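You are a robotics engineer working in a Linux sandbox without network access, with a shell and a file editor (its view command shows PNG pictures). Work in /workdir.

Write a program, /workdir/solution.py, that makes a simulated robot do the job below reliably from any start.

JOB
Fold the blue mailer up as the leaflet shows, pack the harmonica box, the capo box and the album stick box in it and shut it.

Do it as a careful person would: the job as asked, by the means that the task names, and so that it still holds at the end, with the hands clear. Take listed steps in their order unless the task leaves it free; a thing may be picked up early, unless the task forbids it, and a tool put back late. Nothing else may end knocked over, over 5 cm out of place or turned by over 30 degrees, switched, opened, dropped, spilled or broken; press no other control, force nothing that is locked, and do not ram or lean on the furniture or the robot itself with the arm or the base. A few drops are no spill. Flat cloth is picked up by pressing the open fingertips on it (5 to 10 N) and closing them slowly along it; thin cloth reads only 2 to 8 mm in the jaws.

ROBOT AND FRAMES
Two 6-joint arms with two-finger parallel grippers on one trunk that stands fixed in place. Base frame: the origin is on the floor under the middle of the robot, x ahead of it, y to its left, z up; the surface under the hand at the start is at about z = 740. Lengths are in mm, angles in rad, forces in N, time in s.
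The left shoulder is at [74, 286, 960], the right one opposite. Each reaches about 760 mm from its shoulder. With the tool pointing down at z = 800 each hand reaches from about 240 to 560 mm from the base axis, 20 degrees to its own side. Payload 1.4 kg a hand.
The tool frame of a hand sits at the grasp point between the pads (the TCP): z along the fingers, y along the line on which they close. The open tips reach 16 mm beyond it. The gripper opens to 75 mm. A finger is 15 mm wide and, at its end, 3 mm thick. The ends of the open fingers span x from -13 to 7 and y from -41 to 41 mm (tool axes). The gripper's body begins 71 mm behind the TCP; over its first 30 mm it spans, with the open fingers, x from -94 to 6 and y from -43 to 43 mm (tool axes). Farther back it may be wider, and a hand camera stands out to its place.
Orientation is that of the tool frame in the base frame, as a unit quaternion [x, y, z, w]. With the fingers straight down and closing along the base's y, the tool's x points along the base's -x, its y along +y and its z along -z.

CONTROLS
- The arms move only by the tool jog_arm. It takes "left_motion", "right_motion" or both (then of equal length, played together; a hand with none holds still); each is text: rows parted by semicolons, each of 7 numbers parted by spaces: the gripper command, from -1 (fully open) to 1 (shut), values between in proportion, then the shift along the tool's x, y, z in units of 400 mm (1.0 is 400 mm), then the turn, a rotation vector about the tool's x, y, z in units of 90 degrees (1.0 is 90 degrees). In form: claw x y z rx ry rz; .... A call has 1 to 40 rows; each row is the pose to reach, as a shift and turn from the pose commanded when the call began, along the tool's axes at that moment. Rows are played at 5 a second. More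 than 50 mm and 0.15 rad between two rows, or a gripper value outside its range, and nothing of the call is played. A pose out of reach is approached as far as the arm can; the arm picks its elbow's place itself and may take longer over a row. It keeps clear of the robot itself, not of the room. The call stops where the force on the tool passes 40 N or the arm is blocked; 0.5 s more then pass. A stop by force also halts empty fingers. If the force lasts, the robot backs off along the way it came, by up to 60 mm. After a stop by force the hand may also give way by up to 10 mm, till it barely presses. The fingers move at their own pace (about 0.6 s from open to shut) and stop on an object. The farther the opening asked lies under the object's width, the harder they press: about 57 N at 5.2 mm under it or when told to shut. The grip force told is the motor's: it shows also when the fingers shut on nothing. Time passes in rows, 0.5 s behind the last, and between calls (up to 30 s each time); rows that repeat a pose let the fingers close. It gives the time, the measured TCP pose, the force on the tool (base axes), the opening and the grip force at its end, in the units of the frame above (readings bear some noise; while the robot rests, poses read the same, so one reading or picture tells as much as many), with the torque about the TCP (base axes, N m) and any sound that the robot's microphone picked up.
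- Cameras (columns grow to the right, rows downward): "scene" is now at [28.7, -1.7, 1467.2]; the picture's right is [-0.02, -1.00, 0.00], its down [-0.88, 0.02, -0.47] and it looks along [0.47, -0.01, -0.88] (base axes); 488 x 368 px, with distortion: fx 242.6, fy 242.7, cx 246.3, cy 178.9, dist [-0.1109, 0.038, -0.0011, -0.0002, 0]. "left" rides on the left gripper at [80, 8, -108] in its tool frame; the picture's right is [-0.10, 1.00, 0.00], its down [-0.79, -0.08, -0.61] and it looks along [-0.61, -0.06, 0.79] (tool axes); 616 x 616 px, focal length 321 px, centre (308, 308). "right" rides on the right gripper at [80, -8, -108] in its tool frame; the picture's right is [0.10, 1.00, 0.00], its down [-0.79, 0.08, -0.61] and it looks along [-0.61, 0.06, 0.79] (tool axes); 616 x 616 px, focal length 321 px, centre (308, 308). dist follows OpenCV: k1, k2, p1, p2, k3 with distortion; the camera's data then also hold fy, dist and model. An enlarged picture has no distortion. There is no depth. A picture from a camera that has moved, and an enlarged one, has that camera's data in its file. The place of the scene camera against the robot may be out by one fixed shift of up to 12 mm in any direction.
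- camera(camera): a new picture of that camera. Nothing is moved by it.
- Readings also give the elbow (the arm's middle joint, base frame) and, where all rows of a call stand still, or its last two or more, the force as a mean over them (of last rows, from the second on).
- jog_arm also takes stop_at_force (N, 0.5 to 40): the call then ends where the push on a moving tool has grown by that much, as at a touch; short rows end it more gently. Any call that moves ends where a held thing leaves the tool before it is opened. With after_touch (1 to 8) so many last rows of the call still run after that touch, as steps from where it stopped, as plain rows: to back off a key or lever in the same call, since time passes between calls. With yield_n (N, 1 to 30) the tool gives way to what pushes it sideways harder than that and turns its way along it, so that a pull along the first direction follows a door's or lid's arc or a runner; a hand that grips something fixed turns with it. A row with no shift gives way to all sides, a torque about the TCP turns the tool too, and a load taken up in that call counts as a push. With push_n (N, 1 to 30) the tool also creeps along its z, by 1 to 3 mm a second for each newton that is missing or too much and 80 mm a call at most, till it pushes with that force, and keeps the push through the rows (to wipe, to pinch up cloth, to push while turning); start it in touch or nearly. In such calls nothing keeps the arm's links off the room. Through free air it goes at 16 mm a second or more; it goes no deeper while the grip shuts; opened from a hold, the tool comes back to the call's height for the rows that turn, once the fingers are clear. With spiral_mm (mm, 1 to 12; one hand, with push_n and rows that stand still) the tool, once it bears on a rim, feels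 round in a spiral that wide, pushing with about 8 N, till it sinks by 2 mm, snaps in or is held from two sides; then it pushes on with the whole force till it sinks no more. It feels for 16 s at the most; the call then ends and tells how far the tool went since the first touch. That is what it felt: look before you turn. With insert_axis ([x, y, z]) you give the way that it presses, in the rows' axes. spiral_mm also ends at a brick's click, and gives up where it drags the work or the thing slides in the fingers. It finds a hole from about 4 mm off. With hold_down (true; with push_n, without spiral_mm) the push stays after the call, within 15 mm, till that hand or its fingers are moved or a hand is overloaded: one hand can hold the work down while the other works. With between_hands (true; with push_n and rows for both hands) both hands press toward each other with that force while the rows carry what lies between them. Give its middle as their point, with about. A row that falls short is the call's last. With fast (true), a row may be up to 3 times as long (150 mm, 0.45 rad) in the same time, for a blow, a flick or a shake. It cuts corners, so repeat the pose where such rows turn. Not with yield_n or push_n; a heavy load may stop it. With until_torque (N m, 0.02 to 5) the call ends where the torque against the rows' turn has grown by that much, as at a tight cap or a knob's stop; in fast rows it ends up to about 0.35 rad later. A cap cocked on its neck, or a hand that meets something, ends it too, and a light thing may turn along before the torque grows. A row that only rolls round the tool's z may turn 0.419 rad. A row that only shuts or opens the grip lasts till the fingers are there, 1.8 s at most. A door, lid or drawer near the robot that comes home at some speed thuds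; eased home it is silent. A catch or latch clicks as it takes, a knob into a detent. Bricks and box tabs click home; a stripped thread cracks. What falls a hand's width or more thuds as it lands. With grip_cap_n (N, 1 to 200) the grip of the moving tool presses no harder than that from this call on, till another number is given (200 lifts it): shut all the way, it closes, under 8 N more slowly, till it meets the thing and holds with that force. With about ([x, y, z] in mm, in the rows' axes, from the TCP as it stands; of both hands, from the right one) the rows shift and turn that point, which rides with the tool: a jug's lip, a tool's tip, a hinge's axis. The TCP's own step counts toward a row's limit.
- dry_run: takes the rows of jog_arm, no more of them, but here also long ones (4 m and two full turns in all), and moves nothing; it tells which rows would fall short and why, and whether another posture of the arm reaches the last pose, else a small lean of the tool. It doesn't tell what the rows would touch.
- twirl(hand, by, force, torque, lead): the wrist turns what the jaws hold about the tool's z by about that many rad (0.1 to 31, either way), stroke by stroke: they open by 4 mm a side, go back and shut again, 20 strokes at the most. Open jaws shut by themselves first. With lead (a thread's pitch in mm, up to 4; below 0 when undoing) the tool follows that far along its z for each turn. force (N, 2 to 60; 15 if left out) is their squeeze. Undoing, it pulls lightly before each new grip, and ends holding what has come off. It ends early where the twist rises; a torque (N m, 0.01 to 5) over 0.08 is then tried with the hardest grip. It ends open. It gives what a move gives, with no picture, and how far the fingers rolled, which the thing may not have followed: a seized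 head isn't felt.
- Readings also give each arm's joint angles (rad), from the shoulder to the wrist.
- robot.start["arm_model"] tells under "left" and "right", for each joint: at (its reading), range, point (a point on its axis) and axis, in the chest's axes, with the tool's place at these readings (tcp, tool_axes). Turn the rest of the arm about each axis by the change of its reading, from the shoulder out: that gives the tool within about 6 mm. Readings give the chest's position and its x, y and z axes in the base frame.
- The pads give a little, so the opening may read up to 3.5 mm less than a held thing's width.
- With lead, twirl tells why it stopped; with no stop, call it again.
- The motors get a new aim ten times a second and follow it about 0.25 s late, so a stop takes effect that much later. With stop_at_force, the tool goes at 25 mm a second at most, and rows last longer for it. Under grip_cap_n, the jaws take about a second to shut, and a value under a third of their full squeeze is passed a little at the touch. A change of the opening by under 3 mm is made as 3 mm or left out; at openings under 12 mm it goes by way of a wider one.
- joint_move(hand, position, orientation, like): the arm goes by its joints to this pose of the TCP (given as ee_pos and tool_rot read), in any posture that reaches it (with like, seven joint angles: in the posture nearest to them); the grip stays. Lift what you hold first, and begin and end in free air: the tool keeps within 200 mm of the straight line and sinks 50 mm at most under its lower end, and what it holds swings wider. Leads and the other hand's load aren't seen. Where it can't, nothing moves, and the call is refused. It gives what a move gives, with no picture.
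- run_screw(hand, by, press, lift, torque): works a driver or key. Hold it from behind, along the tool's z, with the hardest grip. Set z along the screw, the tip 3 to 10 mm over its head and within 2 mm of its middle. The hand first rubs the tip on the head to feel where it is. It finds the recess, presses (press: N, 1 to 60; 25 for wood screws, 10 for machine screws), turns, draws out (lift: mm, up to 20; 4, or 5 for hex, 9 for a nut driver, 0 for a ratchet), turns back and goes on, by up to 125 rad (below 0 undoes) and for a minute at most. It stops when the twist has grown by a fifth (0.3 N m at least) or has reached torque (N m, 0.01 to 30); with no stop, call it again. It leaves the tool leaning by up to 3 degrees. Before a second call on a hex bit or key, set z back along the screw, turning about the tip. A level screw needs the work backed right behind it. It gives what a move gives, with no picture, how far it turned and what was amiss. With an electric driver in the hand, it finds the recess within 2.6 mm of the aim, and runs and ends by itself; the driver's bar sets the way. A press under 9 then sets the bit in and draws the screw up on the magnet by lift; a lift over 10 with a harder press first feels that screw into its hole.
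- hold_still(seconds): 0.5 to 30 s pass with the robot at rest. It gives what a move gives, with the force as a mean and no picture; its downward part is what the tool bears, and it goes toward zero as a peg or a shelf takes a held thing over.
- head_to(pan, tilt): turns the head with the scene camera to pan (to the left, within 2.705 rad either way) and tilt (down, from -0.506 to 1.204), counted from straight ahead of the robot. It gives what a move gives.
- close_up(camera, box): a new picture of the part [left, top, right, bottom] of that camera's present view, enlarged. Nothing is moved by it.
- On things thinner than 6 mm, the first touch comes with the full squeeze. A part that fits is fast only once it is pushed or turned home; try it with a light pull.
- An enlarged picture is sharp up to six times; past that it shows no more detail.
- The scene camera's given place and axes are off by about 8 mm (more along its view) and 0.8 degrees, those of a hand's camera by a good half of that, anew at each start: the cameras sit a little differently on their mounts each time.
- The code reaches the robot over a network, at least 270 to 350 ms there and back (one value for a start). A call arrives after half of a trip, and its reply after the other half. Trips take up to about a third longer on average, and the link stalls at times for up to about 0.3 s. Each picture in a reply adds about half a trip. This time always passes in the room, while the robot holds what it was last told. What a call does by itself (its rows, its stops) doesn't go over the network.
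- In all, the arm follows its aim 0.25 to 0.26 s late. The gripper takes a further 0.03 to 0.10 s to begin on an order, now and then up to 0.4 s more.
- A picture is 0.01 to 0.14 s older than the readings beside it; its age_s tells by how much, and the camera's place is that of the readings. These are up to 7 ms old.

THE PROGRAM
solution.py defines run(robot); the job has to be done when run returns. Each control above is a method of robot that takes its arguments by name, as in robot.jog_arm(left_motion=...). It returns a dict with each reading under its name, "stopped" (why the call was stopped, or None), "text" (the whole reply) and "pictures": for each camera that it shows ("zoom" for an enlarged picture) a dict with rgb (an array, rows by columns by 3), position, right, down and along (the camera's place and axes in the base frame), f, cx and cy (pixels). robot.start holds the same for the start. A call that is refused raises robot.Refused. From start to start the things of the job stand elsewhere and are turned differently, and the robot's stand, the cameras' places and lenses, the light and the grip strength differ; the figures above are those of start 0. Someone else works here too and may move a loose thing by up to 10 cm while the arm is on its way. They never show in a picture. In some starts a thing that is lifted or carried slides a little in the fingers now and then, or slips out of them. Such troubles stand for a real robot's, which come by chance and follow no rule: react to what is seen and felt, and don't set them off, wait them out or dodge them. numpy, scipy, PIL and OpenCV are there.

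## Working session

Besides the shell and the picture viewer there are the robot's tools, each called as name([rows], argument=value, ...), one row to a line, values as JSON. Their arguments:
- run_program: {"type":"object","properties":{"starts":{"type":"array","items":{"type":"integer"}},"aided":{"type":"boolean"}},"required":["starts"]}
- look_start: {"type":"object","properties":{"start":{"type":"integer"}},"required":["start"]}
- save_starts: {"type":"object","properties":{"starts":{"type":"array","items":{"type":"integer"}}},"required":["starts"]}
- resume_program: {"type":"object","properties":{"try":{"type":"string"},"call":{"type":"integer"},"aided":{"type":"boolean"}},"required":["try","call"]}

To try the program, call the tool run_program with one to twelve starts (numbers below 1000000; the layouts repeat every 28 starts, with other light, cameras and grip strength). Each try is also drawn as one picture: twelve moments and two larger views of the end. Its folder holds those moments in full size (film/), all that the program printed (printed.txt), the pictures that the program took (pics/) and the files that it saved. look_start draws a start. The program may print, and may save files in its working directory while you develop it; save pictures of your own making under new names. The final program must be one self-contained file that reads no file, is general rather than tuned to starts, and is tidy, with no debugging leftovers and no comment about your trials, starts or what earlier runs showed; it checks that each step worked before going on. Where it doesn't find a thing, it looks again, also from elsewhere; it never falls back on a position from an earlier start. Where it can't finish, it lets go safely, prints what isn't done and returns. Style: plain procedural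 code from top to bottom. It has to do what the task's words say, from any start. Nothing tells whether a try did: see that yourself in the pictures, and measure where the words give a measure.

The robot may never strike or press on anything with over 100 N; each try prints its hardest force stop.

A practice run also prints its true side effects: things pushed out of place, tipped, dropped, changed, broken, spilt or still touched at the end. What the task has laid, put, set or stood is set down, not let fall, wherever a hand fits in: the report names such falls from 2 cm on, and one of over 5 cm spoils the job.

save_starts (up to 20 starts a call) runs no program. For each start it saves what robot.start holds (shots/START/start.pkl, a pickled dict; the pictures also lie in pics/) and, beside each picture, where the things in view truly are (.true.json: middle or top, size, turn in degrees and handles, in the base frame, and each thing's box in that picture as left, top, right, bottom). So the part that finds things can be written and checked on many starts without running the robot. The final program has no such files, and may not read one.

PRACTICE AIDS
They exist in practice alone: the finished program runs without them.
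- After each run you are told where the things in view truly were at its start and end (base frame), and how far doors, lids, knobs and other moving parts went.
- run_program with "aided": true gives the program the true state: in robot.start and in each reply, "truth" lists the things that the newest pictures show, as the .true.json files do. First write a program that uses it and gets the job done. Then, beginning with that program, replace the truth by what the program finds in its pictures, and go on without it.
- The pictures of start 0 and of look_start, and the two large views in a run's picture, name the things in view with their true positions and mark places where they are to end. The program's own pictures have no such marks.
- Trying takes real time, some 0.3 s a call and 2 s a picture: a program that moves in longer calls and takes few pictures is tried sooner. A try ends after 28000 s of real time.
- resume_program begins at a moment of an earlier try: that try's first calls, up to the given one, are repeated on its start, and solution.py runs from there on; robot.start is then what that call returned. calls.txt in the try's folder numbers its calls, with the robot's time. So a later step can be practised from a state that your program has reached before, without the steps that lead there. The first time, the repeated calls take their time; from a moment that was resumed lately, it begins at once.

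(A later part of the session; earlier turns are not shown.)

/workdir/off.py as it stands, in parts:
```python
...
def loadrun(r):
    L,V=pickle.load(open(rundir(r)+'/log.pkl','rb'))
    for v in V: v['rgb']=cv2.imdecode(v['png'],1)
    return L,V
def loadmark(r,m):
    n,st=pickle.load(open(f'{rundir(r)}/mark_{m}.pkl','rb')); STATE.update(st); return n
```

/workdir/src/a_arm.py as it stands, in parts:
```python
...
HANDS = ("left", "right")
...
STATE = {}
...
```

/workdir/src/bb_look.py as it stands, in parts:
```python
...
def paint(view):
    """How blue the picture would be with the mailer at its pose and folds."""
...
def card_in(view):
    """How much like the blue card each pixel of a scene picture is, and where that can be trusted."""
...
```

View /workdir/runs/064_start0/film.png

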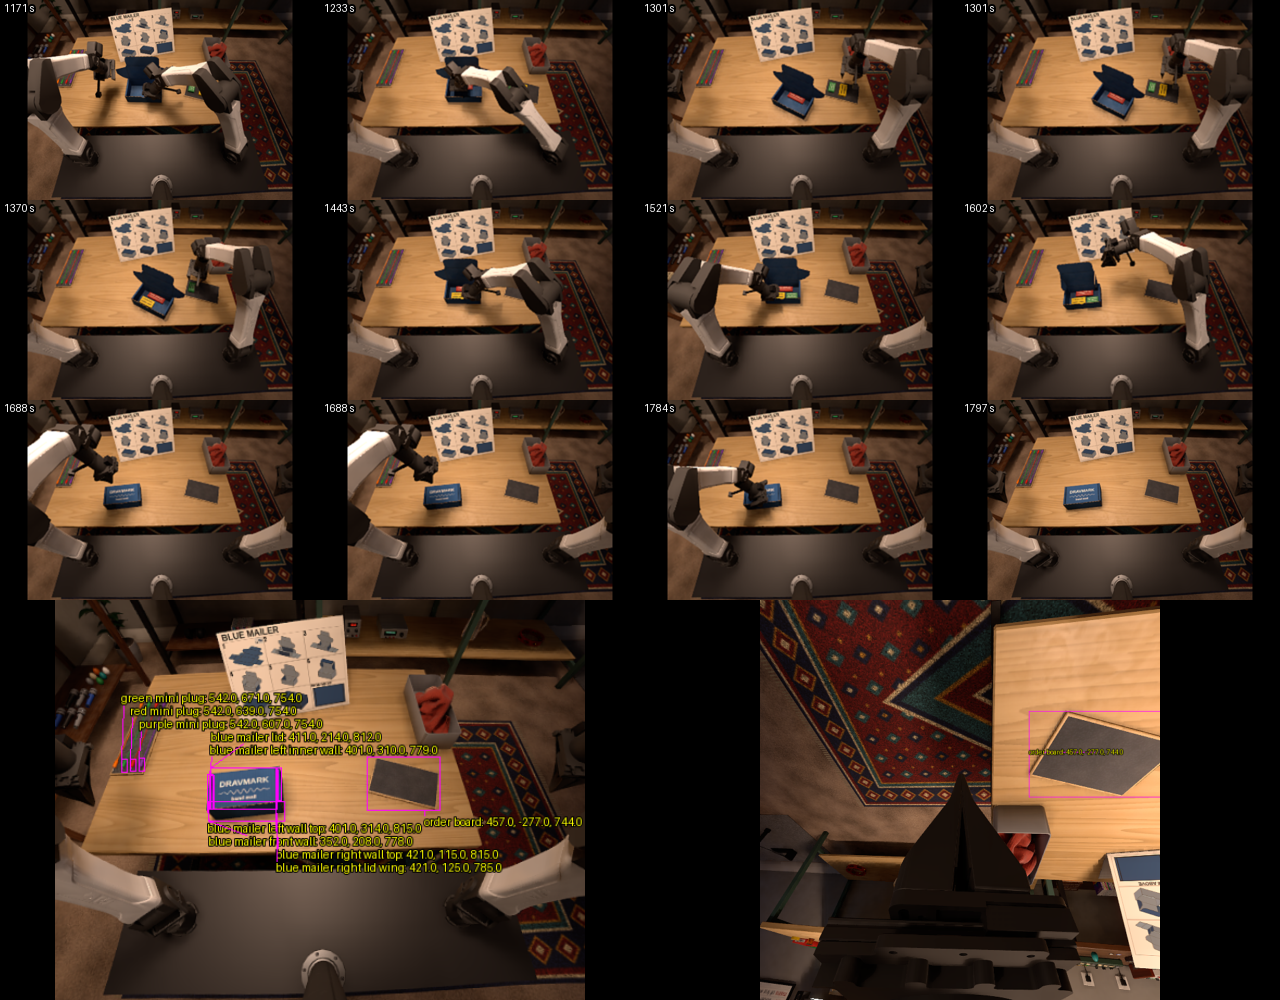

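```bash
cd /workdir && cat src/ab_card.py src/bb_look.py
```

```text
# ---------------------------------------------------------------- the mailer

CARD = 2.8


def card_panels():
    """Each panel's parent, a point on its crease, the way out from it and its outline on the flat blank."""
    panels = {
        "floor": (None, None, None, [(-103.3, -59), (103.3, -59), (103.3, 59), (-103.3, 59)]),
        "front": ("floor", (0, -59), (0, -1), [(-100.5, -131.8), (100.5, -131.8), (100.5, -59), (-100.5, -59)]),
        "back": ("floor", (0, 59), (0, 1), [(-100.5, 59), (100.5, 59), (100.5, 131.8), (-100.5, 131.8)]),
        "lid": ("back", (0, 131.8), (0, 1), [(-92.3, 131.8), (92.3, 131.8), (92.3, 245.5), (-92.3, 245.5)]),
        "flap": ("lid", (0, 245.5), (0, 1), [(-87.2, 245.5), (87.2, 245.5), (87.2, 289), (81, 304.5), (65, 310.9),
                                             (-65, 310.9), (-81, 304.5), (-87.2, 289)]),
    }
    for side, s in SIDE_OF.items():
        def mirrored(outline, t=1):
            return [(s * u, t * v) for u, v in outline][::s * t]

        ear = [(100, 62), (151, 62), (154.4, 66), (154.4, 114.2), (130, 127.9), (100, 130)]
        wing = [(92.1, 133.5), (110, 137.8), (125.8, 146.5), (135.9, 155.2), (145.6, 166.6), (155, 181.6), (155, 215.7),
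                (92.1, 238.4)]
        panels.update({
            side + " front ear": ("front", (s * 100, -95), (s, 0), mirrored(ear, -1)),
            side + " back ear": ("back", (s * 100, 95), (s, 0), mirrored(ear)),
            side + " outer": ("floor", (s * 103.3, 0), (s, 0),
                              mirrored([(103.3, -60.2), (176.4, -60.2), (176.4, 60.2), (103.3, 60.2)])),
            side + " top": (side + " outer", (s * 176.4, 0), (s, 0),
                            mirrored([(176.4, -56.3), (183.2, -56), (183.2, 56), (176.4, 56.3)])),
            side + " inner": (side + " top", (s * 183.2, 0), (s, 0),
                              mirrored([(183.2, -56), (253.3, -53), (253.3, 53), (183.2, 56)])),
            side + " wing": ("lid", (s * 92.1, 190), (s, 0), mirrored(wing)),
        })
    return panels


PANELS = card_panels()


def folded(name, points, folds):
    """Where points (u, v, height over the mid-plane) of a panel of the flat blank lie with these folds made."""
    points = np.asarray(points, float)
    while name != "floor":
        parent, crease, out, _ = PANELS[name]
        crease = np.array([*crease, 0.0])
        points = (points - crease) @ turn([out[1], -out[0], 0], folds.get(name, 0.0)).T + crease
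        name = parent
    return points + CARD / 2 * UP


# ---------------------------------------------------------------- seeing how far the mailer is folded

def cut_edges(name):
    """For each edge of a panel's outline, whether it is cut and not a crease."""
    outline = np.array(PANELS[name][3], float)
    cut = np.ones(len(outline), bool)
    for other, (parent, crease, out, _) in PANELS.items():
        if parent is not None and name in (parent, other):
            on = np.abs((outline - crease) @ out) < 2.8
            cut &= ~(on & np.roll(on, -1))
    return cut


CUT = {name: cut_edges(name) for name in PANELS}
FACES = {name: np.array([[(u, v, h) for u, v in panel[3]] for h in (-CARD / 2, CARD / 2)]) for name, panel in PANELS.items()}


def fold(name):
    return STATE["folds"].get(name, 0.0)


def tucked_in(name):
    """Whether a panel has gone inside others."""
    if name.endswith("ear"):
        return fold(name.split()[0] + " top") > 80
    return (name.endswith("wing") or name == "flap") and fold("lid") > 80


def corners():
    """The corners of all panels in the mailer's frame."""
    return np.vstack([folded(name, FACES[name][0], STATE["folds"]) for name in PANELS])


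def fixed_point(pixels):
    return np.round(np.clip(pixels - 0.5, -2000, 2000) * 16).astype(np.int32)


def paint(view):
    """How blue the picture would be with the mailer at its pose and folds."""
    drawn = []
    for name in PANELS:
        if not tucked_in(name):
            faces = place(folded(name, FACES[name], STATE["folds"]))
            far = np.linalg.norm(faces.mean(1) - view["at"], axis=1)
            drawn.append((far[0] + 500 * (faces[..., 2].max() < TABLE + 8), name, faces, far.argmin()))
    image = np.zeros(view["rgb"].shape[:2], np.uint8)
    for _, name, faces, near in sorted(drawn, key=lambda entry: -entry[0]):
        pixels = fixed_point(project(view, faces.reshape(-1, 3))).reshape(2, -1, 2)
        for k, cut in enumerate(CUT[name]):
            quad = pixels[[0, 0, 1, 1], np.array([k, k + 1, k + 1, k]) % len(CUT[name])]
            cv2.fillConvexPoly(image, quad, 30 if cut else 255, cv2.LINE_AA, 4)
        cv2.fillConvexPoly(image, pixels[near], 255, cv2.LINE_AA, 4)
    return image.astype(np.float32) / 255


def arm_balls(hand, q, grip):
    """Centres and radii of balls that cover an arm from its shoulder to the fingertips."""
    p, tool, points, directions = true_chain(hand, q)
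    wrist, half = p + tool @ WRIST, grip / 2
    rods = [(points[1], points[2], 50), (points[2], points[3], 58), (points[3], wrist, 40),
            (wrist, wrist - SIDE_OF[hand] * 70 * directions[4], 40), (wrist, p + tool @ [-44, 0, -100], 36)]
    parts = [([0, 0, -128], [80, 0, -128], 10), ([92, -8, -125], [92, 8, -125], 23)]
    for s in (-1, 1):
        tip = [1, s * (half + 1), 12]
        parts += [(tip, [0, s * (half + 14), -62], 9), (tip, [-70, s * (half + 12), -62], 9),
                  ([-22, s * (half + 8), -36], [-30, s * (half + 10), -62], 18), ([-6, s * 38, -79], [-84, s * 38, -79], 22)]
    rods += [(p + tool @ a, p + tool @ b, radius) for a, b, radius in parts]
    balls = np.array([(*(a + (b - a) * share), radius) for a, b, radius in rods
                      for share in np.linspace(0, 1, 2 + int(1.5 * np.linalg.norm(b - a) / radius))])
    return balls[:, :3], balls[:, 3]


def clear_of_arms(view):
    """1 where the picture shows no arm, else 0."""
    mask = np.ones(view["rgb"].shape[:2], np.float32)
    for hand in HANDS:
        centres, radii = arm_balls(hand, joints(hand), opening(hand))
        depths = (centres - view["at"]) @ view["axes"][:, 2]
        for pixel, radius, depth in zip(fixed_point(project(view, centres)), radii, depths):
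            if depth > 40:
                cv2.circle(mask, pixel.tolist(), int(16 * (radius + 7) * view["f"] / depth), 0, -1, shift=4)
    return mask


def card_in(view):
    """How much like the blue card each pixel of a scene picture is, and where that can be trusted."""
    size, (low, high) = view["rgb"].shape[1::-1], STATE["tones"]
    rays = np.dstack([*np.meshgrid(*((np.arange(n) + 0.5 - view[c]) / view["f"] for n, c in zip(size, ("cx", "cy")))),
                      np.ones(size[::-1])])
    pixels = project(STATE["scene"], view["at"] + rays.reshape(-1, 3) @ view["axes"].T).reshape(*size[::-1], 2)
    behind = cv2.remap(STATE["behind"], pixels.astype(np.float32) - 0.5, None, cv2.INTER_LINEAR, borderValue=1)
    low = np.maximum(low, behind + 0.03)
    likeness = np.clip((blueness(view["rgb"]) - low) / np.maximum(high - low, 0.05), 0, 1)
    # Next to bright wood, shaded card looks smaller than it is; the red alone tells how they mix at an edge.
    red, window = cv2.GaussianBlur(view["rgb"][..., 0].astype(np.float32), (0, 0), 0.8), np.ones((5, 5))
    least, most = (part(likeness.astype(np.float32), window) for part in (cv2.erode, cv2.dilate))
    share = (cv2.dilate(red, window) - red + 2) / (cv2.morphologyEx(red, cv2.MORPH_GRADIENT, window) + 4)
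    trusted = (clear_of_arms(view) * (high - low > 0.06)).astype(np.float32)
    if STATE.get("packing"):
        trusted[hull_mask(view, place([(u, v, z) for u in (-88, 88) for v in (-40, 55) for z in (12, 24)]))] = 0
    return least + (most - least) * share, trusted


def fit_mailer(view, ranges, slack):
    """Fit the pose and the folds named in `ranges` to a picture; gives the mismatch in mm along the outline.

    Each range is (lowest, highest) angle to be tried; `slack` is how many mm the pose may be off.
    """
    seen, weight = card_in(view)
    scale = view["f"] / np.linalg.norm(place([0, 0, 0]) - view["at"])
    expected = np.r_[STATE["mailer"], [fold(name) for name in ranges]]
    spread = np.r_[slack, slack, slack / 2, [(high - low) / 2 for low, high in ranges.values()]]

    def gaps(values, blur):
        STATE["mailer"] = values[:3]
        STATE["folds"].update(zip(ranges, values[3:]))
        picture = cv2.GaussianBlur((paint(view) - seen) * weight, (0, 0), blur * scale)[::2, ::2].ravel() / scale
        return np.r_[picture, (values - expected) / spread]

    def refine(values, blurs):
        for blur in blurs:
            steps = np.diag(np.r_[0.7, 0.7, 0.4, np.ones(len(ranges))])
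            slopes = np.array([(gaps(values + d, blur) - gaps(values - d, blur)) / (2 * d.sum()) for d in steps])
            values = values - np.linalg.solve(slopes @ slopes.T, slopes @ gaps(values, blur))
        return values

    def scan(values, blur):
        for k, (low, high) in enumerate(ranges.values(), 3):
            trials = np.tile(values, (2 + int((high - low) / 3), 1))
            trials[:, k] = np.linspace(low, high, len(trials))
            values = min([values, *trials], key=lambda trial: (gaps(trial, blur) ** 2).sum())
        return values

    values = refine(scan(expected, 3), (max(slack / 3, 3), max(slack / 5, 2.5), 2))
    gaps(refine(scan(values, 1.5), (1.5, 1, 1)), 1)
    model = paint(view)
    rim = cv2.morphologyEx(model, cv2.MORPH_GRADIENT, np.ones((3, 3))) * weight
    wrong = cv2.erode((np.abs(model - seen) > 0.6) * weight, np.ones((3, 3)))
    return 2 * wrong.sum() / (rim.sum() + 1) / scale


def search_mailer(view):
    """Set the mailer's pose to where its shape best covers the blue, within 13 cm and 30 degrees."""
    seen, weight = card_in(view)
    evidence, start = (2 * seen - 1) * weight, STATE["mailer"]
    for reach, step, twist in ((120, 30, 12), (20, 10, 5)):
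        def cover(pose):
            STATE["mailer"] = pose
            return (paint(view) * evidence).sum()

        shifts = np.arange(-reach, reach + 1, step)
        start = max((start + (x, y, twist * k) for x in shifts for y in shifts for k in range(-2, 3)), key=cover)
    STATE["mailer"] = start


def loose(name):
    """Whether a fold has been begun and may still move."""
    if name in ("front", "back"):
        return fold(name) > 5 and min(fold(side + " top") for side in HANDS) < 80
    if name.split()[-1] in ("outer", "top", "inner"):
        return fold(name) > 5 and fold(name.split()[0] + " top") < 80
    return name == "lid" or fold(name) > 5 and not tucked_in(name)


def look(*doubtful):
    """See where the mailer is and how it is folded; the `doubtful` folds may lie anywhere up to a little past their aim."""
    walls = {"back": 22, "front": 16, "lid": 7}
    plays = {name: walls.get(name, 6) for name in PANELS if loose(name)}
    ranges = {name: (fold(name) - play, fold(name) + play) for name, play in plays.items()}
    ranges.update({name: (-5, fold(name) + 25) for name in doubtful})
    before = STATE["mailer"], dict(STATE["folds"])
    for margin in (35, 150, 150):
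        STATE["mailer"], STATE["folds"] = before[0], dict(before[1])
        points = place(corners())
        view = scene_view(np.vstack([points + (x * margin, y * margin, 0) for x in (-1, 1) for y in (-1, 1)]))
        if margin > 50:
            search_mailer(view)
        if fit_mailer(view, ranges, 12) < 2.5:
            STATE["folds"].update({name: before[1][name] for name in plays if name not in (*walls, *doubtful)})
            return
        park(*(hand for hand in HANDS if not STATE[hand]["force"].any()))
    raise Trouble("the mailer is not seen as it should be")
```

```bash
cd /workdir && cat src/b_see.py && cat off.py
```

```text
# ---------------------------------------------------------------- cameras

# Free edges of the flat blank's right half, as runs of (u, v) with the card on their left.
BLANK_EDGES = [
    [(11, -131.8), (100.5, -131.8)],
    [(100.5, -130), (130, -127.7), (154.4, -114), (154.4, -66)],
    [(156, -60.2), (176.6, -60.2)],
    [(176.6, -56.3), (253.3, -53), (253.3, -43)],
    [(253.3, -18), (253.3, 18)],
    [(253.3, 43), (253.3, 53), (176.6, 56.4)],
    [(176.6, 60.3), (156, 60.3)],
    [(154.4, 66), (154.4, 114.3), (130, 128.1), (115, 129.4)],
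    [(125.8, 145.2), (135.9, 154.2), (145.6, 166.6), (155, 181.6), (155, 215.7), (92.3, 238.4)],
    [(87.2, 247), (87.2, 288)],
    [(64, 310.9), (0, 310.9)],
]
GRAIN, CORNER, CELLS = 4.0, np.array([-100.0, -800.0]), (300, 400)  # the grid on which the table is mapped
CAMERA_AT = {"left": np.array([80.0, 8.0, -108.0]), "right": np.array([80.0, -8.0, -108.0])}


def view_of(picture):
    """A camera as a dict with its place, its axes as columns, and its lens."""
    view = {key: picture[key] for key in ("rgb", "f", "cx", "cy", "fy", "dist") if key in picture}
    columns = np.column_stack([picture["right"], picture["down"], picture["along"]])
    view.update(at=np.array(picture["position"], float), axes=Rotation.from_matrix(columns).as_matrix())
    return view


def project(view, points):
    x, y, depth = ((np.atleast_2d(points) - view["at"]) @ view["axes"]).T
    depth = np.maximum(depth, 1e-3)
    x, y = x / depth, y / depth
    if "dist" in view:
        k1, k2, p1, p2, k3 = view["dist"]
        r2 = x * x + y * y
        scale = 1 + k1 * r2 + k2 * r2 ** 2 + k3 * r2 ** 3
        x, y = (x * scale + 2 * p1 * x * y + p2 * (r2 + 2 * x * x),
                y * scale + p1 * (r2 + 2 * y * y) + 2 * p2 * x * y)
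    return np.column_stack([view["cx"] + view["f"] * x, view["cy"] + view.get("fy", view["f"]) * y])


def nudged(view, change):
    return dict(view, at=view["at"] + change[:3], axes=spin(change[3:]) @ view["axes"])


def scene_view(points=None):
    """A picture of the scene camera, enlarged round these points if any are given."""
    if points is None:
        picture = call("camera", camera="scene")["pictures"]["scene"]
    else:
        pixels = project(STATE["scene"], points)
        low, high = pixels.min(0) - 4, pixels.max(0) + 4
        size = STATE["scene_size"]
        half = np.clip(((high - low) / size).max(), 1 / 6, 1) * size / 2
        middle = np.clip((low + high) / 2, half, size - half)
        box = np.round(np.r_[middle - half, middle + half]).astype(int)
        picture = call("close_up", camera="scene", box=box.tolist())["pictures"]["zoom"]
    return dict(view_of(picture), at=STATE["scene"]["at"], axes=STATE["scene"]["axes"])


def hand_camera(hand, q, errors=None):
    """Place and axes of a hand's camera at these joint angles."""
    errors = STATE[hand]["errors"] if errors is None else errors
    p, tool = true_chain(hand, q, errors)[:2]
    at, looks = STATE[hand]["camera"]
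    return p + tool @ (at + errors[12:15]), tool @ spin(errors[15:18]) @ looks


def hand_view(hand):
    view = view_of(call("camera", camera=hand)["pictures"][hand])
    view["at"], view["axes"] = hand_camera(hand, joints(hand))
    view["hand"], view["joints"], view["opening"] = hand, joints(hand), opening(hand)
    return view


def blueness(rgb):
    soft = cv2.GaussianBlur(rgb.astype(np.float32), (0, 0), 0.8)
    return (soft[..., 2] - soft[..., 0]) / (soft[..., 2] + soft[..., 0] + 12)


def from_above(view, image, height):
    """An image laid out on the table's grid at a level plane: rows along x and columns along y."""
    points = np.dstack([CORNER + GRAIN * np.indices(CELLS).transpose(1, 2, 0), np.full(CELLS, height)])
    pixels = project(view, points.reshape(-1, 3)).reshape(*CELLS, 2) - 0.5
    return cv2.remap(image, np.clip(pixels, -9, 9999).astype(np.float32), None, cv2.INTER_LINEAR)


def fill(image, corners, value):
    """Fill a polygon whose corners are given as (column, row)."""
    cv2.fillPoly(image, [np.round(np.clip(corners, -2000, 2000) * 16).astype(np.int32)], value, shift=4)
    return image


def hull_mask(view, points):
    """The part of a picture that the body spanned by these points covers."""
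    hull = cv2.convexHull(project(view, points).astype(np.float32))[:, 0]
    return fill(np.zeros(view["rgb"].shape[:2], np.uint8), hull - 0.5, 1) > 0


def grown(mask, by):
    """A mask grown by so many pixels, or shrunk if `by` is below zero."""
    disc = cv2.getStructuringElement(cv2.MORPH_ELLIPSE, (2 * abs(by) + 1,) * 2)
    return (cv2.dilate if by > 0 else cv2.erode)(mask.astype(np.uint8), disc) > 0


def place(points):
    """From the mailer's frame to the room."""
    x, y, yaw = STATE["mailer"]
    return np.asarray(points, float) @ turn(UP, yaw).T + [x, y, TABLE]


def heading(directions):
    """Directions from the mailer's frame to the room."""
    return np.asarray(directions, float) @ turn(UP, STATE["mailer"][2]).T


def blank_outline():
    points, outward = [], []
    for run in BLANK_EDGES:
        for a, b in zip(np.array(run[:-1], float), np.array(run[1:], float)):
            along = unit(b - a)
            for distance in np.arange(2.5, np.linalg.norm(b - a) - 2.4, 4):
                u, v = a + distance * along
                points += [(u, v, CARD), (-u, v, CARD)]
                outward += [(along[1], -along[0], 0), (-along[1], -along[0], 0)]
    return np.array(points), np.array(outward)


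def blank_shape():
    half = np.array([(*point, CARD) for run in BLANK_EDGES for point in run])
    return np.vstack([half, half[::-1] * [-1, 1, 1]])


def find_blank(view):
    """Set the mailer's pose to where the blank's shape best covers the blue; gives the share covered."""
    blue = from_above(view, (blueness(view["rgb"]) > 0).astype(np.float32), TABLE + CARD)
    best = (-1, None)
    for yaw in np.arange(-180, 180, 3.0):
        stamp = fill(np.zeros((171, 171), np.float32), (blank_shape() @ turn(UP, yaw).T / GRAIN + 85)[:, 1::-1], 1.0)
        cover = cv2.filter2D(blue, -1, stamp / stamp.sum(), borderType=cv2.BORDER_CONSTANT)
        cell = np.unravel_index(cover.argmax(), CELLS)
        if cover[cell] > best[0]:
            best = (cover[cell], np.r_[CORNER + GRAIN * np.array(cell), yaw])
    STATE["mailer"] = best[1]
    return best[0]


def blue_edges(view, points, outward, maps, reach):
    """Near each outline point, the pixel where blue card gives way to the table."""
    pixels = project(view, points)
    along = project(view, points + 0.5 * np.cross(UP, outward)) - pixels
    normal = np.column_stack([along[:, 1], -along[:, 0]])
    normal /= np.linalg.norm(normal, axis=1)[:, None] + 1e-9
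    normal *= np.sign(((project(view, points + 0.5 * outward) - pixels) * normal).sum(1))[:, None]
    steps = np.arange(-reach - 4, reach + 4.01, 0.5)
    grid = pixels[:, None] + steps[None, :, None] * normal[:, None] - 0.5
    blue, red = (map_coordinates(m, [grid[..., 1], grid[..., 0]], order=1, cval=np.nan) for m in maps)
    border = (blue[:, :-16] > 0) & (blue[:, 16:] < -0.2) & (red[:, 16:] > np.maximum(1.5 * red[:, :-16], 40))
    slope = np.nan_to_num(blue[:, 7:-9] - blue[:, 9:-7])
    score = slope * border * (1 - 0.3 * np.abs(steps[8:-8]) / max(reach, 30))
    each, peak = np.arange(len(points)), np.clip(score.argmax(1), 1, score.shape[1] - 2)
    before, top, after = (slope[each, peak + i] for i in (-1, 0, 1))
    offset = steps[8:-8][peak] + 0.5 * np.clip(0.5 * (after - before) / np.maximum(2 * top - before - after, 1e-6), -1, 1)
    return pixels + offset[:, None] * normal, normal, score[each, peak] > 0.02


def camera_on_blank(view, reaches):
    """The camera's pose from the flat blank's outline, with the fit's weight matrix; None if it fails."""
    points, outward = blank_outline()
    points, outward = place(points), heading(outward)
    maps = blueness(view["rgb"]), cv2.GaussianBlur(view["rgb"][..., 0].astype(np.float32), (0, 0), 0.8)
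    for reach in reaches:
        found, normal, good = blue_edges(view, points, outward, maps, reach)
        if good.sum() < 50:
            return None

        def gaps(change):
            return ((project(nudged(view, change), points[good]) - found[good]) * normal[good]).sum(1)

        change = np.zeros(6)
        for k in range(6):
            gap = gaps(change)
            slopes = np.column_stack([(gaps(change + d) - gap) / d.sum() for d in np.diag([0.1] * 3 + [1e-4] * 3)])
            weight = 1 / (1 + (gap / max(0.7, reach / (3 + 2 * k))) ** 2)
            firmness = slopes.T @ (slopes * weight[:, None])
            change -= np.linalg.solve(firmness + reach * np.diag([0.01] * 3 + [10] * 3), slopes.T @ (weight * gap))
        gap = gaps(change)
        view = nudged(view, change)
    if (np.abs(gap) < 1.2).sum() < max(60, 0.75 * len(gap)):
        return None
    return dict(view, firmness=firmness)


def fit_arm(hand, sights):
    """Joint offsets, mounting error and camera error that explain the camera poses seen."""
    spread = np.r_[[0.02, 0.02, 0.02, 0.06, 0.03, 0.035], [15, 12, 6], [0.008, 0.008, 0.015], [5] * 3, [0.007] * 3]
    floor = np.diag([0.4] * 3 + [0.002] * 3) ** 2
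    whiten = [np.linalg.inv(np.linalg.cholesky(2 * np.linalg.inv(s["firmness"]) + floor)) for s in sights]

    def misfit(scaled):
        errors, rows = scaled * spread, [scaled]
        for sight, weight in zip(sights, whiten):
            at, looks = hand_camera(hand, sight["joints"], errors)
            rows.append(weight @ np.r_[at - sight["at"], spin_of(looks @ sight["axes"].T)])
        return np.concatenate(rows)

    fit = least_squares(misfit, STATE[hand]["errors"] / spread, loss="soft_l1", f_scale=2.0, max_nfev=30)
    STATE[hand]["errors"] = fit.x * spread
    return np.abs(fit.fun[18:]).reshape(-1, 6).max(1)


def calibrate_arm(hand):
    """Look at the flat blank from several sides and fit the arm's errors to the pictures."""
    side = 1 if hand == "right" else -1
    foot = STATE[hand]["point"][0]
    sights = []
    # tip place in the mailer's frame, lean outward and inward from the shoulder, roll
    for u, v, z, out, inward, roll in (
            (60, 40, 190, 0, 0, 0), (150, 40, 110, 10, 30, -60), (20, -10, 100, 35, 10, 0), (-30, 60, 120, 15, -25, 60),
            (60, 150, 110, 5, 0, -75), (130, 10, 90, -15, 35, 10), (40, 40, 130, 30, 20, 70), (80, 60, 90, 10, -20, -20),
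            (100, 0, 160, 10, 0, 30), (0, 100, 160, 25, 10, -30), (120, 100, 150, 20, 0, 0)):
        p = place([side * u, v, z])
        p[0] = max(p[0], 290)
        ahead = unit((p - foot) * [1, 1, 0])
        across = np.cross(UP, ahead)
        for extra in (0, 10, 20, 30, 40):
            tool = (turn(across, -out - extra) @ turn(ahead, side * inward) @ axes(-UP, across) @ turn(UP, side * roll))
            q, miss = solve(hand, p, tool, margin=0.15)
            if miss < 1:
                break
        if miss > 1 or not travel(**{hand: (q, 0.0)}, rest=4):
            continue
        note_lag(hand)
        sight = camera_on_blank(hand_view(hand), (45, 45, 25, 12, 6, 3, 3) if len(sights) < 3 else (25, 12, 6, 3, 3))
        if sight is not None:
            sights.append(sight)
            misfits = fit_arm(hand, sights)
        if len(sights) >= 10:
            break
    return len(sights) >= 5 and np.median(misfits) < 3.5 and (misfits > 7).sum() <= 1


def distances(mask):
    """For each cell of the table's grid, the mm to a mask on it; below zero within the mask."""
    outside, inside = (cv2.distanceTransform(part.astype(np.uint8), cv2.DIST_L2, 5) for part in (~mask, mask))
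    return GRAIN * (outside - inside)


def map_table(view):
    """Note the colours of wood and card, where the table is free and what else in the picture is bluish."""
    blue = blueness(view["rgb"])
    blank = fill(np.zeros(blue.shape, np.uint8), project(view, place(blank_shape())) - 0.5, 1) > 0
    around = grown(blank, 9) & ~grown(blank, 4)
    card, wood = np.median(blue[grown(blank, -3)]), np.percentile(blue[around], 35)
    STATE["tones"] = wood + (card - wood) * np.array([0.25, 0.65])
    STATE["behind"] = np.where(grown(blank, 3), wood, cv2.dilate(blue, np.ones((3, 3)))).astype(np.float32)

    logs = np.log(cv2.GaussianBlur(view["rgb"].astype(np.float32), (0, 0), 1) + 6)
    logs -= np.median(logs[around & (blue < STATE["tones"][0])], axis=0)
    shade = logs.mean(2)
    plain = (np.abs(logs - shade[..., None]).max(2) < 0.13) & (shade > -1)
    plain, blank = (from_above(view, mask.astype(np.float32), TABLE) > 0.5 for mask in (plain, grown(blank, 3)))
    middle = np.abs(CORNER[1] + GRAIN * np.arange(CELLS[1]) - 100) < 400
    share = (plain & ~blank & middle).sum(1) / np.maximum((~blank & middle).sum(1), 1)
    edge = np.argmax(np.convolve(share > 0.5, np.ones(8), "valid") == 8)
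    things = ~(plain | blank)
    things[:edge + 4] = False
    things = grown(grown(things, -4), 4)
    leaflet = things & (from_above(view, ((blue > STATE["tones"][0]) & (shade > -0.1)).astype(np.float32), TABLE) > 0.5)
    leaflet[:edge + 80] = False
    leaflet = grown(grown(np.maximum.accumulate(grown(leaflet, -1)), 14), -12)
    STATE.update(edge=CORNER[0] + GRAIN * edge, low=distances(things), tall=distances(leaflet))


def calibrate_scene():
    """Find the blank and set the scene camera's pose by its outline."""
    STATE["scene"] = view_of(call("camera", camera="scene")["pictures"]["scene"])
    STATE["scene_size"] = np.array(STATE["scene"]["rgb"].shape[1::-1], float)
    if find_blank(STATE["scene"]) < 0.6:
        return False
    outline = place(blank_outline()[0])
    view = camera_on_blank(scene_view(outline + 0.08 * (outline - outline.mean(0))), (14, 8, 4, 3, 3))
    if view is None:
        return False
    twist = np.degrees(spin_of(STATE["scene"]["axes"] @ view["axes"].T)[2])
    middle = place([0, 0, 0])
    STATE["scene"].update(at=middle + turn(UP, twist) @ (view["at"] - middle), axes=turn(UP, twist) @ view["axes"])
    STATE["mailer"][2] += twist
    map_table(STATE["scene"])
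    return True


def begin(robot):
    STATE.clear()
    STATE.update(robot=robot, reading=robot.start, folds={}, clicks=0)
    for hand in HANDS:
        set_up_arm(hand, robot.start)
        view = view_of(robot.start["pictures"][hand])
        p, tool = pose(hand)
        STATE[hand]["camera"] = (CAMERA_AT[hand], tool.T @ view["axes"])
        swing(hand, PARKED)


def survey():
    """Find the blank and calibrate the cameras and arms on it."""
    for _ in range(3):
        if not calibrate_scene():
            continue
        for hand in HANDS[::-1]:
            good = calibrate_arm(hand)
            move(**{hand: (aim(hand)[0] + 60 * UP,)}, rest=0)
            travel(**{hand: (PARKED, 0.0)})
            if not good:
                break
        else:
            return
    raise Trouble("the flat mailer was not found")
# offline helpers
import pickle,glob,sys,numpy as np,cv2
exec(''.join(open(f).read() for f in sorted(glob.glob('/workdir/src/*.py'))))
np.set_printoptions(precision=1,suppress=True,linewidth=220)
def start(s=0):
    st=pickle.load(open(f'/workdir/shots/{s}/start.pkl','rb')); STATE.update(reading=st)
    for h in HANDS: set_up_arm(h,st)
    return st
def rundir(r): return sorted(glob.glob('/workdir/runs/*'))[-1] if r=='last' else sorted(glob.glob(f'/workdir/runs/{r}*'),key=len)[0]
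def loadrun(r):
    L,V=pickle.load(open(rundir(r)+'/log.pkl','rb'))
    for v in V: v['rgb']=cv2.imdecode(v['png'],1)
    return L,V
def loadmark(r,m):
    n,st=pickle.load(open(f'{rundir(r)}/mark_{m}.pkl','rb')); STATE.update(st); return n
```

```bash
cd /workdir && cat > tmp/lid.py <<'EOF'
import sys; sys.path.insert(0,'/workdir')
exec(open('/workdir/off.py').read())
L,V=loadrun('064'); loadmark('064','wings')
print([v['n'] for v in V])
v=[v for v in V if v['n']==808][0]
for h in HANDS: STATE[h]['way']=np.zeros(6)
STATE['reading']={**{h+'_joint angles':np.insert(v['joints2'][h],2,0) for h in HANDS},**{h+'_opening':0 for h in HANDS}}
STATE['mailer']=v['true']; STATE['folds'].update(lid=91,flap=88)
seen,w=card_in(v); m=paint(v)
g=lambda a:np.dstack([(a*255).astype(np.uint8)]*3)
im=np.hstack([v['rgb'],g(seen*w+0.5*(1-w)),g(m)])
cv2.imwrite('tmp/m.png',im[...,::-1]); print(im.shape)
EOF
python3 tmp/lid.py
```

```text
[665, 680, 685, 706, 711, 722, 729, 750, 755, 760, 782, 808, 820, 821, 822, 834, 835, 847, 848, 849]
(372, 1464, 3)
```

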